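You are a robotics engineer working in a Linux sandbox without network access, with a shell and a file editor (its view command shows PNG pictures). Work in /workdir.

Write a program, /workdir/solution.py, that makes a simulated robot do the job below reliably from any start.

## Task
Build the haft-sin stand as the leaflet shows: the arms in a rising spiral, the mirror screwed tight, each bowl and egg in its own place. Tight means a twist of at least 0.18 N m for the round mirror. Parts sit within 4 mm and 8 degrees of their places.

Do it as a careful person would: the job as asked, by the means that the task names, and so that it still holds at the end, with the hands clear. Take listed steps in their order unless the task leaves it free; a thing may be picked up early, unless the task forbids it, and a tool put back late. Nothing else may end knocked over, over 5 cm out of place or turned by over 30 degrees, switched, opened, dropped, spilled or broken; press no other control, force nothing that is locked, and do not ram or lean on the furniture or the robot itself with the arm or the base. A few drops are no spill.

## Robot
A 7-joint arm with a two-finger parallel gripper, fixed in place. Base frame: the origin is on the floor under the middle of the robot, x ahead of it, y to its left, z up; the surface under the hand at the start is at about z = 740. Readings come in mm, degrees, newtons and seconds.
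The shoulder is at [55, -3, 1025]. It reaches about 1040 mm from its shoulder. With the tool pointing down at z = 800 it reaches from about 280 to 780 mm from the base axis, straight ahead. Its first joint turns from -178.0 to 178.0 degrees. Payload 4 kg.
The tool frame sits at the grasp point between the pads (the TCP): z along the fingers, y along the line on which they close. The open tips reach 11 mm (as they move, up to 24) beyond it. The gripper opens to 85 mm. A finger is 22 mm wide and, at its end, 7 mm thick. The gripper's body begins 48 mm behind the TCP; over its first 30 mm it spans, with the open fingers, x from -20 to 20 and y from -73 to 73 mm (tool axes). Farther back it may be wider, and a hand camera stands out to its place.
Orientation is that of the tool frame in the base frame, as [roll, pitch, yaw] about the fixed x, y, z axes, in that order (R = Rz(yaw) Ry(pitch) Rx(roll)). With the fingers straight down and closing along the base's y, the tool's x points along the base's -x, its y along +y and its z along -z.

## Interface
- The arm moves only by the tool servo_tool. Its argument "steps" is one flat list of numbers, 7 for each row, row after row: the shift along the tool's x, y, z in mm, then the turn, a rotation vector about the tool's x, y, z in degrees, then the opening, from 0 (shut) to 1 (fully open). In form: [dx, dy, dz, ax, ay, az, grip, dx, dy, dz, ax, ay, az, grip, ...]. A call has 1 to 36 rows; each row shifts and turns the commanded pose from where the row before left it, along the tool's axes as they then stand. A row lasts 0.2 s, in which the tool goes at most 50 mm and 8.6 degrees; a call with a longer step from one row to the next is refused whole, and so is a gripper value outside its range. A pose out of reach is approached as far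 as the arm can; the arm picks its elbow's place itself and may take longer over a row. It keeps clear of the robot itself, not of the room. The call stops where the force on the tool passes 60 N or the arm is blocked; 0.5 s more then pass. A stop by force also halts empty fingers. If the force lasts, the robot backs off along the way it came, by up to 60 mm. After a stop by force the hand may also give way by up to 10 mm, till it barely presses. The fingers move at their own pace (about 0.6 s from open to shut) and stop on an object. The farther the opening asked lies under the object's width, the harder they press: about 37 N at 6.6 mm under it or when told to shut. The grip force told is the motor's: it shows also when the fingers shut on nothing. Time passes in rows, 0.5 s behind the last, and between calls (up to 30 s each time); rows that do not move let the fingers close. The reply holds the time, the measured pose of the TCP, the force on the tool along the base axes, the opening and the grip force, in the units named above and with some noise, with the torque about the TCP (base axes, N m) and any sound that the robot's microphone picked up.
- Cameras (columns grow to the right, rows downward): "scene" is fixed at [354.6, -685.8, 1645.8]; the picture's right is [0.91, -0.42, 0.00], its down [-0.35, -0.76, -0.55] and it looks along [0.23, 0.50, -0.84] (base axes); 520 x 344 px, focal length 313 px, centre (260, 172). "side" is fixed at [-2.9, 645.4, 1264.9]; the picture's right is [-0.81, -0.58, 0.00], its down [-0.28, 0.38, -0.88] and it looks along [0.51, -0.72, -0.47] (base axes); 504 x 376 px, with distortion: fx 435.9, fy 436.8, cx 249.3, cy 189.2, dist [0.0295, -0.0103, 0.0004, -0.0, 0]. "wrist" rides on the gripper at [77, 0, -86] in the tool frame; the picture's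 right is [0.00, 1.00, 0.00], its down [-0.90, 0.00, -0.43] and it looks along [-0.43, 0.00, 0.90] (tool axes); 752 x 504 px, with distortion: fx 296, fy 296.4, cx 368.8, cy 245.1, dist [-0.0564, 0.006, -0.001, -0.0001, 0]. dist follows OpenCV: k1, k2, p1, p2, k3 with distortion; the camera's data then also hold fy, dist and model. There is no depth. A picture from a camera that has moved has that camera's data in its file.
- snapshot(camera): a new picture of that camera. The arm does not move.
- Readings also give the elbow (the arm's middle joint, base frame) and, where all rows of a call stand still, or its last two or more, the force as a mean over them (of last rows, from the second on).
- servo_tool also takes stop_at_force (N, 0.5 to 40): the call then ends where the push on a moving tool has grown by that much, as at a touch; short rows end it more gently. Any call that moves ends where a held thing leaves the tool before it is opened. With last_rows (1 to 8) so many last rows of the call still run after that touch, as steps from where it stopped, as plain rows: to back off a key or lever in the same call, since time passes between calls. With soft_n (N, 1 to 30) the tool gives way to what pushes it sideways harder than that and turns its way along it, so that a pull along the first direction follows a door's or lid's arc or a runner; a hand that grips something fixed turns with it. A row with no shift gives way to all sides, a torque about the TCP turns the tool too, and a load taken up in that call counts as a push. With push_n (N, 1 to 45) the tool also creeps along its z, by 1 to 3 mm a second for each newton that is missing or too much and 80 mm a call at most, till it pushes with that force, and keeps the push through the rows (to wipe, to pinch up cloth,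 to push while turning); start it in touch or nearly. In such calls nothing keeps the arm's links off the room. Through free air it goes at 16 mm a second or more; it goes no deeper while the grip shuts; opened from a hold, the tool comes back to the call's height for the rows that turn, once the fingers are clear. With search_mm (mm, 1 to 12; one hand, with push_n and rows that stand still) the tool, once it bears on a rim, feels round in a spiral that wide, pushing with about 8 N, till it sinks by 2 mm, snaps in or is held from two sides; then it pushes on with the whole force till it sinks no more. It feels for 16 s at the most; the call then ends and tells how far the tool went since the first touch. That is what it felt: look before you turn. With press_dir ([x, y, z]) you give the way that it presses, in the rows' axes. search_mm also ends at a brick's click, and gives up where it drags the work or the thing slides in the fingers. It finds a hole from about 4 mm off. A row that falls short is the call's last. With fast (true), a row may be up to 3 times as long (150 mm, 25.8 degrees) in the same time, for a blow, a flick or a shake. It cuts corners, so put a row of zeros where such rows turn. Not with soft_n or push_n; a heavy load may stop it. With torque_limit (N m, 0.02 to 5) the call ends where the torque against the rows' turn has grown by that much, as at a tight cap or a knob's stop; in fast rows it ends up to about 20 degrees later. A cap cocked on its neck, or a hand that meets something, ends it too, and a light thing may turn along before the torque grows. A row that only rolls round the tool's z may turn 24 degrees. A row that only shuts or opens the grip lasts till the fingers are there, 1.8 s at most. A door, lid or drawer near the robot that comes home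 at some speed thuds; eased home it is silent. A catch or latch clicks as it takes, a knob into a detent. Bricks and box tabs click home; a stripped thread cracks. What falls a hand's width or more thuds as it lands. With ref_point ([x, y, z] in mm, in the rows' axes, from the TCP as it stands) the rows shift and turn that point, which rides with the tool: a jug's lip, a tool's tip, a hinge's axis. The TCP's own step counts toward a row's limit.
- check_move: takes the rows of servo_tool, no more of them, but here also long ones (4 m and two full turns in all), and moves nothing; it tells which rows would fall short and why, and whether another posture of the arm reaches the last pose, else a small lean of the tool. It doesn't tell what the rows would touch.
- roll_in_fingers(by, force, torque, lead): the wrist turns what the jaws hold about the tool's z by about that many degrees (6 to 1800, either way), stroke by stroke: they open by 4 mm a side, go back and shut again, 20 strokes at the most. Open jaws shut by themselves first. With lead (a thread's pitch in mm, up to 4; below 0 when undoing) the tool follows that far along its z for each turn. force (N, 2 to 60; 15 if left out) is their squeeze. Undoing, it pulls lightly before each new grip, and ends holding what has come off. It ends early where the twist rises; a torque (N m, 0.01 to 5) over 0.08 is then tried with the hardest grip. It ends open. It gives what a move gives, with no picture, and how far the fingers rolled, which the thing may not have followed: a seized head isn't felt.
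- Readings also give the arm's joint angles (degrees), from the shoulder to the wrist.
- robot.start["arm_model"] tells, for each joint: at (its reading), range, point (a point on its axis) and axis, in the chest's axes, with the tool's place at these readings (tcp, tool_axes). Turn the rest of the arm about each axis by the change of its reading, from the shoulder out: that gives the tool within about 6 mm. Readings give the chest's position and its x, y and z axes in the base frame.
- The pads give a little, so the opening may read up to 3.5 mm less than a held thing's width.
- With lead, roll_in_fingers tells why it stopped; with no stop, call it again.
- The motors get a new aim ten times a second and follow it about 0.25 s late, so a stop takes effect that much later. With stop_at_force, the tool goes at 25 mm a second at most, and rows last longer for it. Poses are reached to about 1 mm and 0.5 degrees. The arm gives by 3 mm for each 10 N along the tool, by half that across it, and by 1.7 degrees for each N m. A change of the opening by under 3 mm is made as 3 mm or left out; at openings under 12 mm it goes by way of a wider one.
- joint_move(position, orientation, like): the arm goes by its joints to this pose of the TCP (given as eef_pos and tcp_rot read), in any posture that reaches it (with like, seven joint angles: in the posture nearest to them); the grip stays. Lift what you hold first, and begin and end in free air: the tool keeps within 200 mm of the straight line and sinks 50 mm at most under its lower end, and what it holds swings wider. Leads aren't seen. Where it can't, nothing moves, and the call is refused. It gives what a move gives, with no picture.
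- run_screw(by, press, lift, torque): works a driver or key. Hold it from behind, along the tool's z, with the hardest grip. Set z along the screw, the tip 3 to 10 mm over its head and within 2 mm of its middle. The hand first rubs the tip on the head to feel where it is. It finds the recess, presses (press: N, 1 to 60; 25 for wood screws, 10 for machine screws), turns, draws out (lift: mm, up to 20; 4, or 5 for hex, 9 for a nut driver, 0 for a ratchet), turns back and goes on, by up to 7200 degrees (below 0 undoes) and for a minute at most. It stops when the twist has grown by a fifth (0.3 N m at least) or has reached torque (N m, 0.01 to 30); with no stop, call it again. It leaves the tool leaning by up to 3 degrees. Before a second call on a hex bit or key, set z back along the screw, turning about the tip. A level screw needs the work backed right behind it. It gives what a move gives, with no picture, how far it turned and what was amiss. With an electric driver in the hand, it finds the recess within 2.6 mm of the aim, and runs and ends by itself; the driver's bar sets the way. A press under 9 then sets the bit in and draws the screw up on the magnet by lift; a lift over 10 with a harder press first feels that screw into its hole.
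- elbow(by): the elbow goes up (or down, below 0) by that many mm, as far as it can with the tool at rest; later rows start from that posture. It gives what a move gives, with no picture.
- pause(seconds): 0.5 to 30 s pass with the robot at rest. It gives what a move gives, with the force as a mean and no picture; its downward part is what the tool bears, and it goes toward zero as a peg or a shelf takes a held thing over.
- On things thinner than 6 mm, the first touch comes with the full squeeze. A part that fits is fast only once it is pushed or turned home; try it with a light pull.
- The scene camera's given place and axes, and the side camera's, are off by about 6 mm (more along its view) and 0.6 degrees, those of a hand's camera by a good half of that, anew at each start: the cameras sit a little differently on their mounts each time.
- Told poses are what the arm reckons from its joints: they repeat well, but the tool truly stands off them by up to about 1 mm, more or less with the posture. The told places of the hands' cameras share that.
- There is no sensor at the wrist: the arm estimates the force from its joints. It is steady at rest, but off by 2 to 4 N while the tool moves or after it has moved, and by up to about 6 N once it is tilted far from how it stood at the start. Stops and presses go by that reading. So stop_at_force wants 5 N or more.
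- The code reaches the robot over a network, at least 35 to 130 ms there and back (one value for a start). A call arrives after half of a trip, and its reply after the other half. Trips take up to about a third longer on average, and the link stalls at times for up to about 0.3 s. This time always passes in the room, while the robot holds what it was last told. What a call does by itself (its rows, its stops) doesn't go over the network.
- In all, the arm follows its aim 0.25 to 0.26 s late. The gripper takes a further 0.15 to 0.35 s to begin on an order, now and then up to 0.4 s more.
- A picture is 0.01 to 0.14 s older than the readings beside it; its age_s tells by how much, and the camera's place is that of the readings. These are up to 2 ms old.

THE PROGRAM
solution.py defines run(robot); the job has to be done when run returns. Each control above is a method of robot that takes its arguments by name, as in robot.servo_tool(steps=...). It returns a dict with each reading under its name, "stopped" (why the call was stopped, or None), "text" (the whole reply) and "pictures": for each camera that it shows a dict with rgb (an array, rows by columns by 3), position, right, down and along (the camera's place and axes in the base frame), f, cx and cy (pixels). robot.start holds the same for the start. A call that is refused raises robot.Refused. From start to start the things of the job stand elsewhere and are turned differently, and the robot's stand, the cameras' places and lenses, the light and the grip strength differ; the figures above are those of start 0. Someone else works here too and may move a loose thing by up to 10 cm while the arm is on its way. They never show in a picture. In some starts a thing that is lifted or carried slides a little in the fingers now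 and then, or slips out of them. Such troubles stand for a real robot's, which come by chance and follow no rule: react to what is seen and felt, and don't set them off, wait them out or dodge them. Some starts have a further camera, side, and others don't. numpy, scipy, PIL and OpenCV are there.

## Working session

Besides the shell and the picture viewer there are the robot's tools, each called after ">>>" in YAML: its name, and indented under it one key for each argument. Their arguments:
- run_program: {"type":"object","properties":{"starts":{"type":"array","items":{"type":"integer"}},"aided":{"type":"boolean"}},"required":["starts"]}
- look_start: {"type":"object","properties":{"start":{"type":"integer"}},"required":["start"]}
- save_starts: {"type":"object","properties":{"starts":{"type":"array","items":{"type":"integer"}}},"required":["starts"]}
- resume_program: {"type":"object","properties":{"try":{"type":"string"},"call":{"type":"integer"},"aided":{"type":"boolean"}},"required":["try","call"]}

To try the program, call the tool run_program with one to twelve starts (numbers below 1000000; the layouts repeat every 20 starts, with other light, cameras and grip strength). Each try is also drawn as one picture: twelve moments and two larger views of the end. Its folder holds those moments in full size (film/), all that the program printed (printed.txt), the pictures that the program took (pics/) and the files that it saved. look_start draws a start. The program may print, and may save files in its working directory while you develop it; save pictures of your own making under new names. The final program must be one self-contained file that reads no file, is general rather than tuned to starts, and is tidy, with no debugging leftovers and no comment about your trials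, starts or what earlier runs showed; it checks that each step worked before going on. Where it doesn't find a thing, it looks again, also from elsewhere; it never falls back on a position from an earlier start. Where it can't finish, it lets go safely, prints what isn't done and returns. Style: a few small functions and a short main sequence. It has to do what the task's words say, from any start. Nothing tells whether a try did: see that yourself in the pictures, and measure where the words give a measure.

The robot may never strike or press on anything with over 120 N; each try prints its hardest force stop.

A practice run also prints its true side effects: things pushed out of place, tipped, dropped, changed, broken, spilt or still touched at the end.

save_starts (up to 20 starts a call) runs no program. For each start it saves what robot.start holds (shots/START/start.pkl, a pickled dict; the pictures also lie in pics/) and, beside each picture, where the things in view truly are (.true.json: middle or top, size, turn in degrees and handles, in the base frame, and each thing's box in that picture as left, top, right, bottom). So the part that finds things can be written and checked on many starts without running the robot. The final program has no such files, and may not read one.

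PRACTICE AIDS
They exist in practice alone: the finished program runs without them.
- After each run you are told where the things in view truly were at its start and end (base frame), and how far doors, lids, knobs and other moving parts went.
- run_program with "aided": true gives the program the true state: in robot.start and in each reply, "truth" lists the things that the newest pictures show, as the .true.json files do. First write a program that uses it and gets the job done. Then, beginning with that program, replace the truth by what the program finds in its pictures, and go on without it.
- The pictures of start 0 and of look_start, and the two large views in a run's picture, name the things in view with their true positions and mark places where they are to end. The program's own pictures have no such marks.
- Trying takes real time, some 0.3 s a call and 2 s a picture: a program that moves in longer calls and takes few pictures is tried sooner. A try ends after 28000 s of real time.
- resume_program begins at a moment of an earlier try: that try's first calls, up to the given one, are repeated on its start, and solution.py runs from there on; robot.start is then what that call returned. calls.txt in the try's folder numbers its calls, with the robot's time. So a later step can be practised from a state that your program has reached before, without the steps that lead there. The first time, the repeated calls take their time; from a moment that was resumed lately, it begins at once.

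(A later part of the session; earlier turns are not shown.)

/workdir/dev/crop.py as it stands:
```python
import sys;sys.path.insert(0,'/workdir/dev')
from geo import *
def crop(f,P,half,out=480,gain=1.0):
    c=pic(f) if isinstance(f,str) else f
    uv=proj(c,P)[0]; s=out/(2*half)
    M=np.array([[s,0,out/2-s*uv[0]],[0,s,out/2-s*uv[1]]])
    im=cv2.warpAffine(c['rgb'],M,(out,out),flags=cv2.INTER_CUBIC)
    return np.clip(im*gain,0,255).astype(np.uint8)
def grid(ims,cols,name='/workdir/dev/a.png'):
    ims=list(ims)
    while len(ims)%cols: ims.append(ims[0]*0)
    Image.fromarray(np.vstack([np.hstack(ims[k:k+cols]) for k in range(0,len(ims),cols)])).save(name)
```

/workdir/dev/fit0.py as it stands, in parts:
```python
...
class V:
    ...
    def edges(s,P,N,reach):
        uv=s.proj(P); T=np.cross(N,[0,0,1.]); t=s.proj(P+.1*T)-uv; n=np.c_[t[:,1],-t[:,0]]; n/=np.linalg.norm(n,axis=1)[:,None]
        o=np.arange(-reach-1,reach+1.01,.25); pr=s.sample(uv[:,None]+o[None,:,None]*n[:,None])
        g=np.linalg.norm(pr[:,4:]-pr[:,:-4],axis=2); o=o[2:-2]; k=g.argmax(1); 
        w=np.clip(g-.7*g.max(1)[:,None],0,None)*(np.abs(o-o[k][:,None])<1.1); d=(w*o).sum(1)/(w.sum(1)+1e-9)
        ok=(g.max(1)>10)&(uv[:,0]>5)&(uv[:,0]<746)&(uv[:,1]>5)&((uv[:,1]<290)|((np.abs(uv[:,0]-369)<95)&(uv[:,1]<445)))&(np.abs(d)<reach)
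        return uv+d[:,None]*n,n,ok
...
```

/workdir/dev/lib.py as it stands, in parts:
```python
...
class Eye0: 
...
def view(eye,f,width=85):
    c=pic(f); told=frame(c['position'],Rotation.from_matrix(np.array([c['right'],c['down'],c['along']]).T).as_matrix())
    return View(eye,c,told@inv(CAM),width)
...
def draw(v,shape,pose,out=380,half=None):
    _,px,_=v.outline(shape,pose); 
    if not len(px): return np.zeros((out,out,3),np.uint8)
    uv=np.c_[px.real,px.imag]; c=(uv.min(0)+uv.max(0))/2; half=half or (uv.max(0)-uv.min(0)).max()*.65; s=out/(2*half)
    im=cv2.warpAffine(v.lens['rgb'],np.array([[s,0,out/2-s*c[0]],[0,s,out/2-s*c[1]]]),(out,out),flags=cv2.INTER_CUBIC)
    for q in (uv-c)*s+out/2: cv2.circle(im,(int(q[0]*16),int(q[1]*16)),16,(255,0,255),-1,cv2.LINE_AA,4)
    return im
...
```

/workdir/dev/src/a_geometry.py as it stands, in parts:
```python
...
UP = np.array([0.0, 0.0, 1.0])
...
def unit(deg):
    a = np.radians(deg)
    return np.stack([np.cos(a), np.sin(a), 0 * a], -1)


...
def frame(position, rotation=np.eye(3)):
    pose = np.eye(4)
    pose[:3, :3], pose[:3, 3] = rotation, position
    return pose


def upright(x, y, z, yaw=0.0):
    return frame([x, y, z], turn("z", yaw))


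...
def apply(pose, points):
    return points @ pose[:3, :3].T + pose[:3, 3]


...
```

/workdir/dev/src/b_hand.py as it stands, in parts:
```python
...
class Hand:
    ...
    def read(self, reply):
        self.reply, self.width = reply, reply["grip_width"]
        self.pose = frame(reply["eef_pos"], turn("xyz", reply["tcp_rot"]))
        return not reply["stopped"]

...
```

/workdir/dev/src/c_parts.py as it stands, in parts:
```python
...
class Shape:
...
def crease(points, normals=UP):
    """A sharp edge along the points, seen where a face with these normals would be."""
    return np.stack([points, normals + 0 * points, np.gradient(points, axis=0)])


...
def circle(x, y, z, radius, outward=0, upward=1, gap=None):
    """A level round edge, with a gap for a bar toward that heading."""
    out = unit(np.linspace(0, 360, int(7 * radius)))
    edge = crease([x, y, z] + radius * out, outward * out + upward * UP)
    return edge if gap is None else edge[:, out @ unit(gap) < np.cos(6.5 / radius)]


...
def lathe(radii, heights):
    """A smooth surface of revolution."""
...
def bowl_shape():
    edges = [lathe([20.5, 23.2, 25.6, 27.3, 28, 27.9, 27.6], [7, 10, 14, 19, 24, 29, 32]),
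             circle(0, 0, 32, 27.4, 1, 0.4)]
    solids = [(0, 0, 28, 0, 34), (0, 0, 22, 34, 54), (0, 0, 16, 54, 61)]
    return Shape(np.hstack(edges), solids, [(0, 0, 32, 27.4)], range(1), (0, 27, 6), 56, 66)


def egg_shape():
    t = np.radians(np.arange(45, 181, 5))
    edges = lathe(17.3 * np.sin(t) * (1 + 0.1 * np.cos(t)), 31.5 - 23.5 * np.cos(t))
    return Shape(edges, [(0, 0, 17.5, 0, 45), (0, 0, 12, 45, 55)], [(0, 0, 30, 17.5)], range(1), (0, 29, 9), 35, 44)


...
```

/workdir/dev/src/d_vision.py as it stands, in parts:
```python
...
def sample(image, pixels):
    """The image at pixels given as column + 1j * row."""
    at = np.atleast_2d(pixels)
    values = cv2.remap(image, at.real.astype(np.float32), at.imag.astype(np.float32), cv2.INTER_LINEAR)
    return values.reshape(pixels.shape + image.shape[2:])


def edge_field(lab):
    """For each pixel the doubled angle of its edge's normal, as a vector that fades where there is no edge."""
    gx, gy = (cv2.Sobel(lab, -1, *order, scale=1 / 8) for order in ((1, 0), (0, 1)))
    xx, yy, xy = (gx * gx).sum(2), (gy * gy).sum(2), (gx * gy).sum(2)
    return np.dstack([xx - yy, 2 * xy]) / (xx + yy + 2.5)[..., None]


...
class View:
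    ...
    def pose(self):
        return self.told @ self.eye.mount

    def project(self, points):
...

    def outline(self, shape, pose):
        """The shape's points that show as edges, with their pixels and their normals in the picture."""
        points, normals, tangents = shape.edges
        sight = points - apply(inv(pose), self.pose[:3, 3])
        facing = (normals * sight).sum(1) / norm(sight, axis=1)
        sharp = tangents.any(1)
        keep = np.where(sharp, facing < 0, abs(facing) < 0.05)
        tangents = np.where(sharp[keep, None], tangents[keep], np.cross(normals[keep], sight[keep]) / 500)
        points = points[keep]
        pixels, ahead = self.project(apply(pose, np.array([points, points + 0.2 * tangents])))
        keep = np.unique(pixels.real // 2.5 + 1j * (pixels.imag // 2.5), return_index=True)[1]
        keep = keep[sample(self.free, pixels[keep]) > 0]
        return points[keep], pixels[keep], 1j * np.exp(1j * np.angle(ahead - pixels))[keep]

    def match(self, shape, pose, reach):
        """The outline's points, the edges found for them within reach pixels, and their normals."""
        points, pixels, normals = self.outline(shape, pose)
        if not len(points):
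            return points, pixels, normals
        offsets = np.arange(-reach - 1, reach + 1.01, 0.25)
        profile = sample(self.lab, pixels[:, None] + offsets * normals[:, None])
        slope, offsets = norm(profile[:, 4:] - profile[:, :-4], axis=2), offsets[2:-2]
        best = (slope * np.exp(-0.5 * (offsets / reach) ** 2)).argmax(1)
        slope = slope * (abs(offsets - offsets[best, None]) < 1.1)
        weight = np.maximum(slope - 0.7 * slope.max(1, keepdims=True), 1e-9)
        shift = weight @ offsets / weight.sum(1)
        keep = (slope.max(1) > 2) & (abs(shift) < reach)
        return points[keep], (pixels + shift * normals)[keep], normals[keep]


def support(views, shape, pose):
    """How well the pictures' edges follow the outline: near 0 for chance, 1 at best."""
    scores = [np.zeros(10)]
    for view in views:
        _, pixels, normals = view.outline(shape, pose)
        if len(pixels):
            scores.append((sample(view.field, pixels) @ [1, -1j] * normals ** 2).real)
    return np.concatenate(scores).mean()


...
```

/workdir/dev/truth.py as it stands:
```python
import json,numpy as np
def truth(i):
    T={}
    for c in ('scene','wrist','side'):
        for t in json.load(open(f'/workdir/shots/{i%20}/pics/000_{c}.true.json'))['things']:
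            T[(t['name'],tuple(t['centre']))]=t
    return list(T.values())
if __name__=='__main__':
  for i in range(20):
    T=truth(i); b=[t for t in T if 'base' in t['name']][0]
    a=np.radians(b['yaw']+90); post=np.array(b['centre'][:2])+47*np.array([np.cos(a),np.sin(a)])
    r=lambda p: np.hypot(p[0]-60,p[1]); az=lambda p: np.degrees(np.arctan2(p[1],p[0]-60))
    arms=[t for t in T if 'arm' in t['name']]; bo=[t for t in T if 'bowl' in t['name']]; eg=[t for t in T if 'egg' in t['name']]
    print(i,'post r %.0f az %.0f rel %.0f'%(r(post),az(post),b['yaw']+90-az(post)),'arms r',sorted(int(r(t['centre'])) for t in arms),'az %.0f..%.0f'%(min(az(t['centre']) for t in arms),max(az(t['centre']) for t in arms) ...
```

View /workdir/dev/a.png

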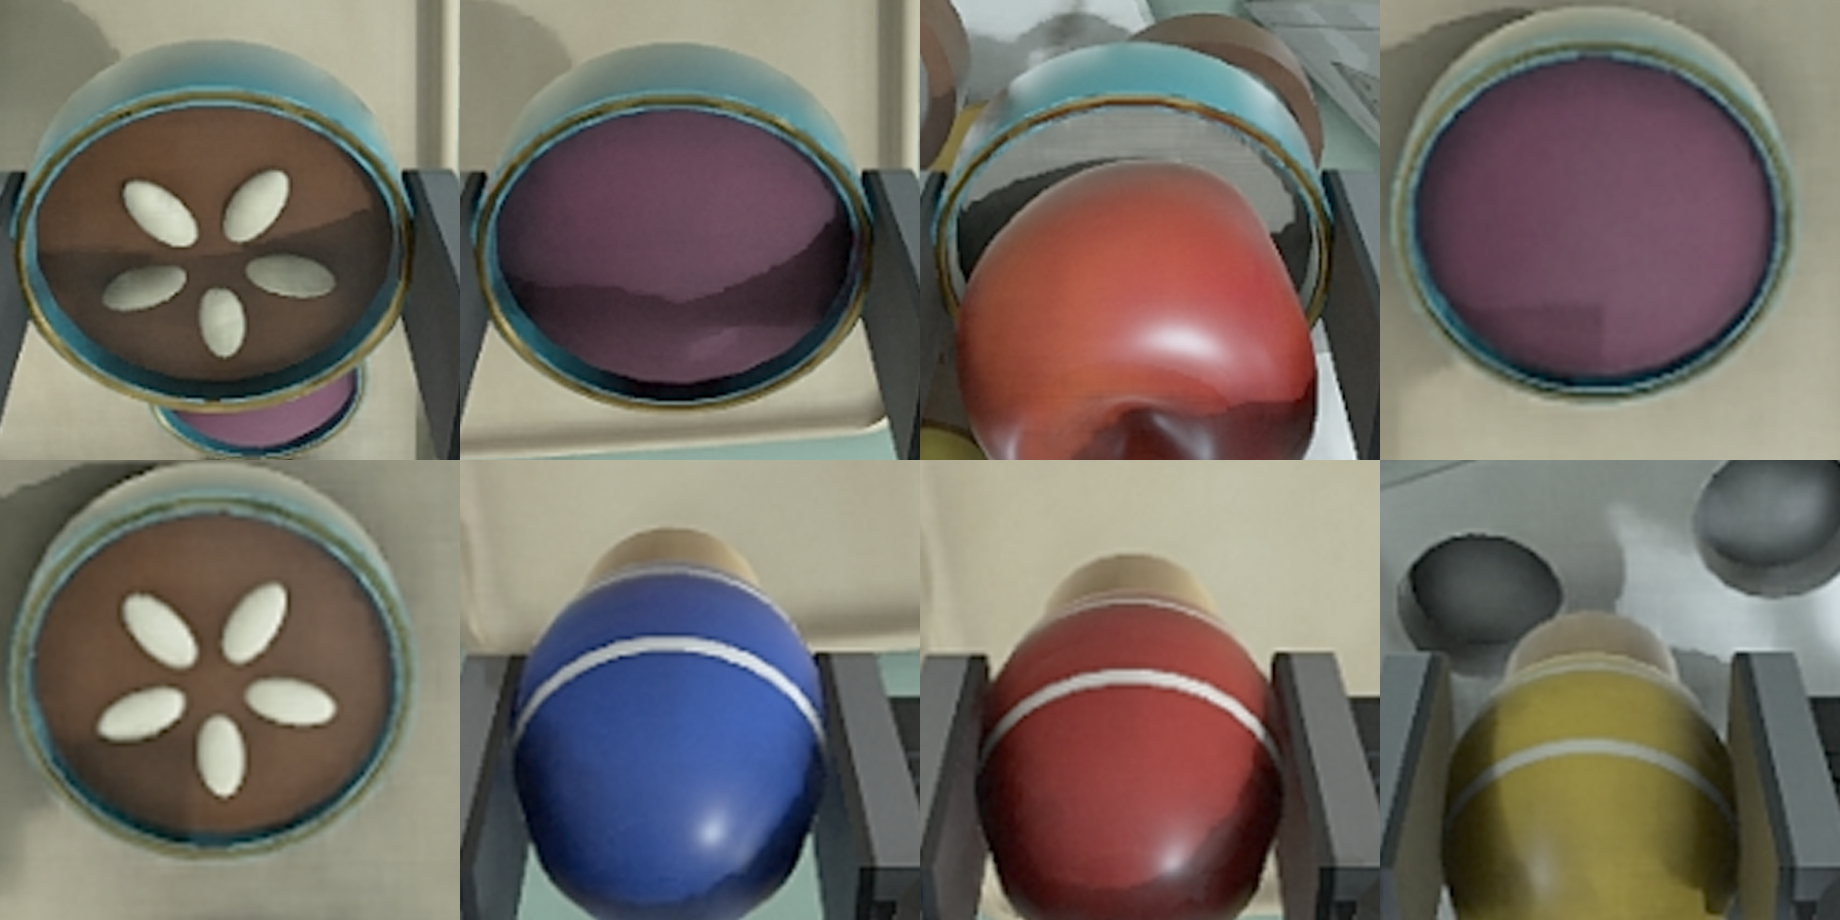

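```bash
cd /workdir/dev; python - <<'E'
p='src/d_vision.py'; s=open(p).read()
a=s.index('    def outline(self'); b=s.index('def support')
s=s[:a]+'''    def outline(self, shape, pose):
        """Which of the shape's points show as edges, with their pixels and their normals in the picture."""
        points, normals, tangents = shape.edges
        sight = points - apply(inv(pose), self.pose[:3, 3])
        facing = (normals * sight).sum(1) / norm(sight, axis=1)
        sharp = tangents.any(1)
        seen = np.flatnonzero(np.where(sharp, facing < 0, abs(facing) < 0.05))
        tangents = np.where(sharp[seen, None], tangents[seen], np.cross(normals[seen], sight[seen]) / 500)
        pixels, ahead = self.project(apply(pose, np.array([points[seen], points[seen] + 0.2 * tangents])))
        keep = np.unique(pixels.real // 2.5 + 1j * (pixels.imag // 2.5), return_index=True)[1]
        keep = keep[sample(self.free, pixels[keep]) > 0]
        return seen[keep], pixels[keep], 1j * np.exp(1j * np.angle(ahead - pixels))[keep]

    def match(self, shape, pose, reach):
        """The outline's points, the edges found for them within reach pixels, and their normals."""
        seen, pixels, normals = self.outline(shape, pose)
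        offsets = np.arange(-reach - 0.5, reach + 0.51, 0.25)

        def profile(shift):
            return sample(self.lab, pixels[:, None] + (offsets + shift) * normals[:, None])

        strength = norm(profile(0.5) - profile(-0.5), axis=2)
        if shape is BOWL:  # its rim is a thin gold line on blue
            half = np.clip(550 / norm(pose[:3, 3] - self.pose[:3, 3]), 1.5, 4)
            gold = (profile(0) - np.maximum(profile(half), profile(-half)))[..., 2]
            strength = np.where(shape.edges[2, seen].any(1, keepdims=True), gold, strength)
        best = (strength * np.exp(-0.5 * (offsets / reach) ** 2)).argmax(1)
        strength = strength * (abs(offsets - offsets[best, None]) < 1.1)
        weight = np.maximum(strength - 0.7 * strength.max(1, keepdims=True), 1e-9)
        shift = weight @ offsets / weight.sum(1)
        keep = (strength.max(1) > 2) & (abs(shift) < reach)
        return shape.edges[0, seen[keep]], (pixels + shift * normals)[keep], normals[keep]


'''+s[b:]
s=s.replace('''    at = np.atleast_2d(pixels)
''','''    at = np.atleast_2d(pixels)
    if not at.size:
        return np.zeros(pixels.shape + image.shape[2:])
''').replace('''        if len(pixels):
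            scores.append(''','''        scores.append(''')
s=s.replace('''    xx, yy, xy = (gx * gx).sum(2), (gy * gy).sum(2), (gx * gy).sum(2)
''','''    xx, yy, xy = (cv2.GaussianBlur(product.sum(2), (0, 0), 0.7) for product in (gx * gx, gy * gy, gx * gy))
''')
open(p,'w').write(s)
E
cat > v6.py <<'E'
from lib import *
eye=Eye0([1.98,-.87,.9,-.08,.13,.24])
W=lambda run,ks,w=85:[view(eye,f'/workdir/runs/{run}/pics/{k:03d}_wrist.png',w) for k in ks]
def shapefit(vs,make,x0,pose):
    # make(x) must keep the point count
    x=np.r_[0,0,np.array(x0,float)]; P=lambda x: frame([x[0],x[1],0])@pose
    for reach in (6,4,2.5,1.5,1.5):
        sh=make(x[2:]); globals()['BOWL']=sh if make is wire else None
        import lib; lib.BOWL=globals()['BOWL']
        M=[]
        for v in vs:
            pts,found,n=v.match(sh,P(x),reach); idx=[np.flatnonzero((sh.edges[0]==p).all(1))[0] for p in pts]; M.append((idx,found,n))
        f=lambda x: np.concatenate([((v.project(apply(P(x),make(x[2:]).edges[0,i]))-fo)/n).real for v,(i,fo,n) in zip(vs,M)]+[.02*(x[2:]-x0)])
        r=least_squares(f,x,loss='cauchy',f_scale=reach/4); x=r.x
    print(len(r.fun),np.median(abs(r.fun)).round(2),P(x)[:2,3],x[2:]); return make(x[2:]),P(x)
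def wire(x): return Shape(crease(x[0]*unit(np.linspace(0,360,190))+x[1]*UP),[],[],range(1))
def surf(r,z):
    r,z=r[:,None,None],z[:,None,None]; out=unit(np.arange(0,360,3)); n=(np.gradient(z,axis=0)*out-np.gradient(r,axis=0)*UP).reshape(-1,3); p=(r*out+z*UP).reshape(-1,3)
    return np.stack([p,n/norm(n,axis=1,keepdims=True),0*p])
def body(x):
    z=np.linspace(9,30,40); return Shape(surf(x[0]-x[2]*(z-x[1])**2,z),[],[],range(1))
def egg(x):
    t=np.radians(np.arange(45,181,2)); return Shape(surf(x[0]*np.sin(t)*(1+x[1]*np.cos(t)),x[2]-x[3]*np.cos(t)),[],[],range(1))
allv=W('006_start0',[45,47])+W('005_start0',[86,65,68,71,73,76,78])+W('007_start0',[114,117,119])+W('018_start0',[734,763,787,813,837,860,884])
ims=[]
for b in ((566,-292),(574,-378),(478.5,-300.5),(391,-308)):
    p=upright(*b,746); vs=[v for v in allv if norm(v.pose[:3,3]-p[:3,3])<300 and len(v.outline(wire([27.2,31.5]),p)[0])>40]
    sh,q=shapefit(vs,wire,[27.2,31.5],p); ims+=[draw(v,sh,q,230) for v in vs[:2]]
    if b[0]==478.5: shapefit(allv[:6],body,[28,25,.022],q)
for b in ((318.7,-306.7),(330,-432),(324.5,-369)):
    p=upright(*b,746); vs=[v for v in allv[:12]+W('018_start0',[908,964,991][:1]) if norm(v.pose[:3,3]-p[:3,3])<300 and len(v.outline(EGG,p)[0])>40]
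    sh,q=shapefit(vs,egg,[17.3,.1,31.5,23.5],p); ims+=[draw(v,sh,q,230) for v in vs[:3]]
grid(ims,8)
E
python v6.py
```

```text
613 0.21 [ 566.25 -292.02] [26.7  33.73]
1068 0.24 [ 574.7  -377.97] [26.87 33.66]
1234 0.23 [ 478.95 -300.06] [26.8  33.79]
406 0.24 [ 478.75 -300.29] [27.94 20.75  0.05]
846 0.24 [ 391.31 -308.31] [26.87 33.83]
297 0.27 [ 318.71 -306.66] [17.32  0.1  31.17 23.9 ]
467 0.24 [ 330.62 -432.61] [16.79  0.17 32.71 23.22]
463 0.21 [ 324.64 -369.72] [17.23  0.13 31.66 24.16]
```

```bash
cd /workdir/dev; python - <<'E'
p='src/c_parts.py'; s=open(p).read()
s=s.replace('''    edges = [lathe([20.5, 23.2, 25.6, 27.3, 28, 27.9, 27.6], [7, 10, 14, 19, 24, 29, 32]),
             circle(0, 0, 32, 27.4, 1, 0.4)]''','''    edges = [lathe([20.5, 23.2, 25.6, 27.3, 28], [7, 10, 14, 19, 24]), circle(0, 0, 33.7, 26.8, 1, 1.5)]''')
s=s.replace("[(0, 0, 32, 27.4)]","[(0, 0, 33, 26.8)]")
s=s.replace('''    edges = lathe(17.3 * np.sin(t) * (1 + 0.1 * np.cos(t)), 31.5 - 23.5 * np.cos(t))
    return Shape(edges, [(0, 0, 17.5, 0, 45), (0, 0, 12, 45, 55)], [(0, 0, 30, 17.5)], range(1), (0, 29, 9), 35, 44)''','''    edges = [lathe(17.25 * np.sin(t) * (1 + 0.11 * np.cos(t)), 31.4 - 24 * np.cos(t)), circle(0, 0, 0, 11, 1, -0.35)]
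    solids = [(0, 0, 17.5, 0, 45), (0, 0, 12, 45, 55)]
    return Shape(np.hstack(edges), solids, [(0, 0, 30, 17.5)], range(1), (0, 29, 9), 35, 44)''')
open(p,'w').write(s)
E
python v4.py | tail -11
```

```text
[ 0.04 -0.16] 0.55 [-0.89 -0.   -3.24 -0.98] 0.43 [-0.02] 0.43 [ 0.96 -0.05  0.81 -0.79] 0.45 [-0.03] 0.44
[ 0.23 -0.28] 0.79 [ 0.17 -0.12  0.2   0.08] 0.8 [0.09] 0.8 [-0.16 -0.11  0.2   0.46] 0.71 [0.04] 0.71
[-0.15 -0.25] 0.8 [-0.46 -0.12  0.8   0.08] 0.82 [-0.87] 0.82 [-0.3  -0.18  0.56 -0.25] 0.83 [-0.82] 0.83
[ 0.6  -0.75] 0.79 [ 0.42 -0.2  -0.22 -0.2 ] 0.63 [0.38] 0.63 [ 1.14 -0.17  0.2  -0.83] 0.57 [0.42] 0.58
[ 0.14 -0.13] 0.65 [-0.62 -0.07 -0.98 -0.15] 0.54 [-0.25] 0.54 [ 0.49 -0.01 -0.33 -1.08] 0.6 [-0.18] 0.59
[ 0.5  -0.44] 0.81 [-0.07 -0.18  0.3   0.26] 0.81 [-0.05] 0.81 [ 0.58 -0.17  0.66 -0.28] 0.8 [0.] 0.8
[ 0.76 -0.31] 0.78 [-1.63 -0.13 -0.62  0.76] 0.81 [-0.77] 0.81 [-0.59 -0.12  0.16 -0.25] 0.82 [-0.84] 0.82
[-0.7  -0.72] 0.8 [ 0.08 -0.22  0.17  0.76] 0.7 [0.21] 0.71 [-0.11 -0.19 -0.42 -0.44] 0.7 [0.06] 0.7
[-0.85 -0.75] 0.84 [ 0.   -0.18 -0.43 -0.45] 0.83 [0.16] 0.82 [-0.24 -0.06 -1.64 -2.32] 0.78 [-0.02] 0.76
[-0.65 -0.78] 0.81 [-0.2  -0.11 -0.89 -0.89] 0.76 [0.19] 0.75 [-0.26 -0.2  -1.49 -2.21] 0.68 [-0.11] 0.64
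[-0.45 -0.86] 0.82 [-0.12 -0.09 -0.19  0.24] 0.78 [0.16] 0.77 [-0.21 -0.08 -0.61 -0.33] 0.73 [0.17] 0.72
```

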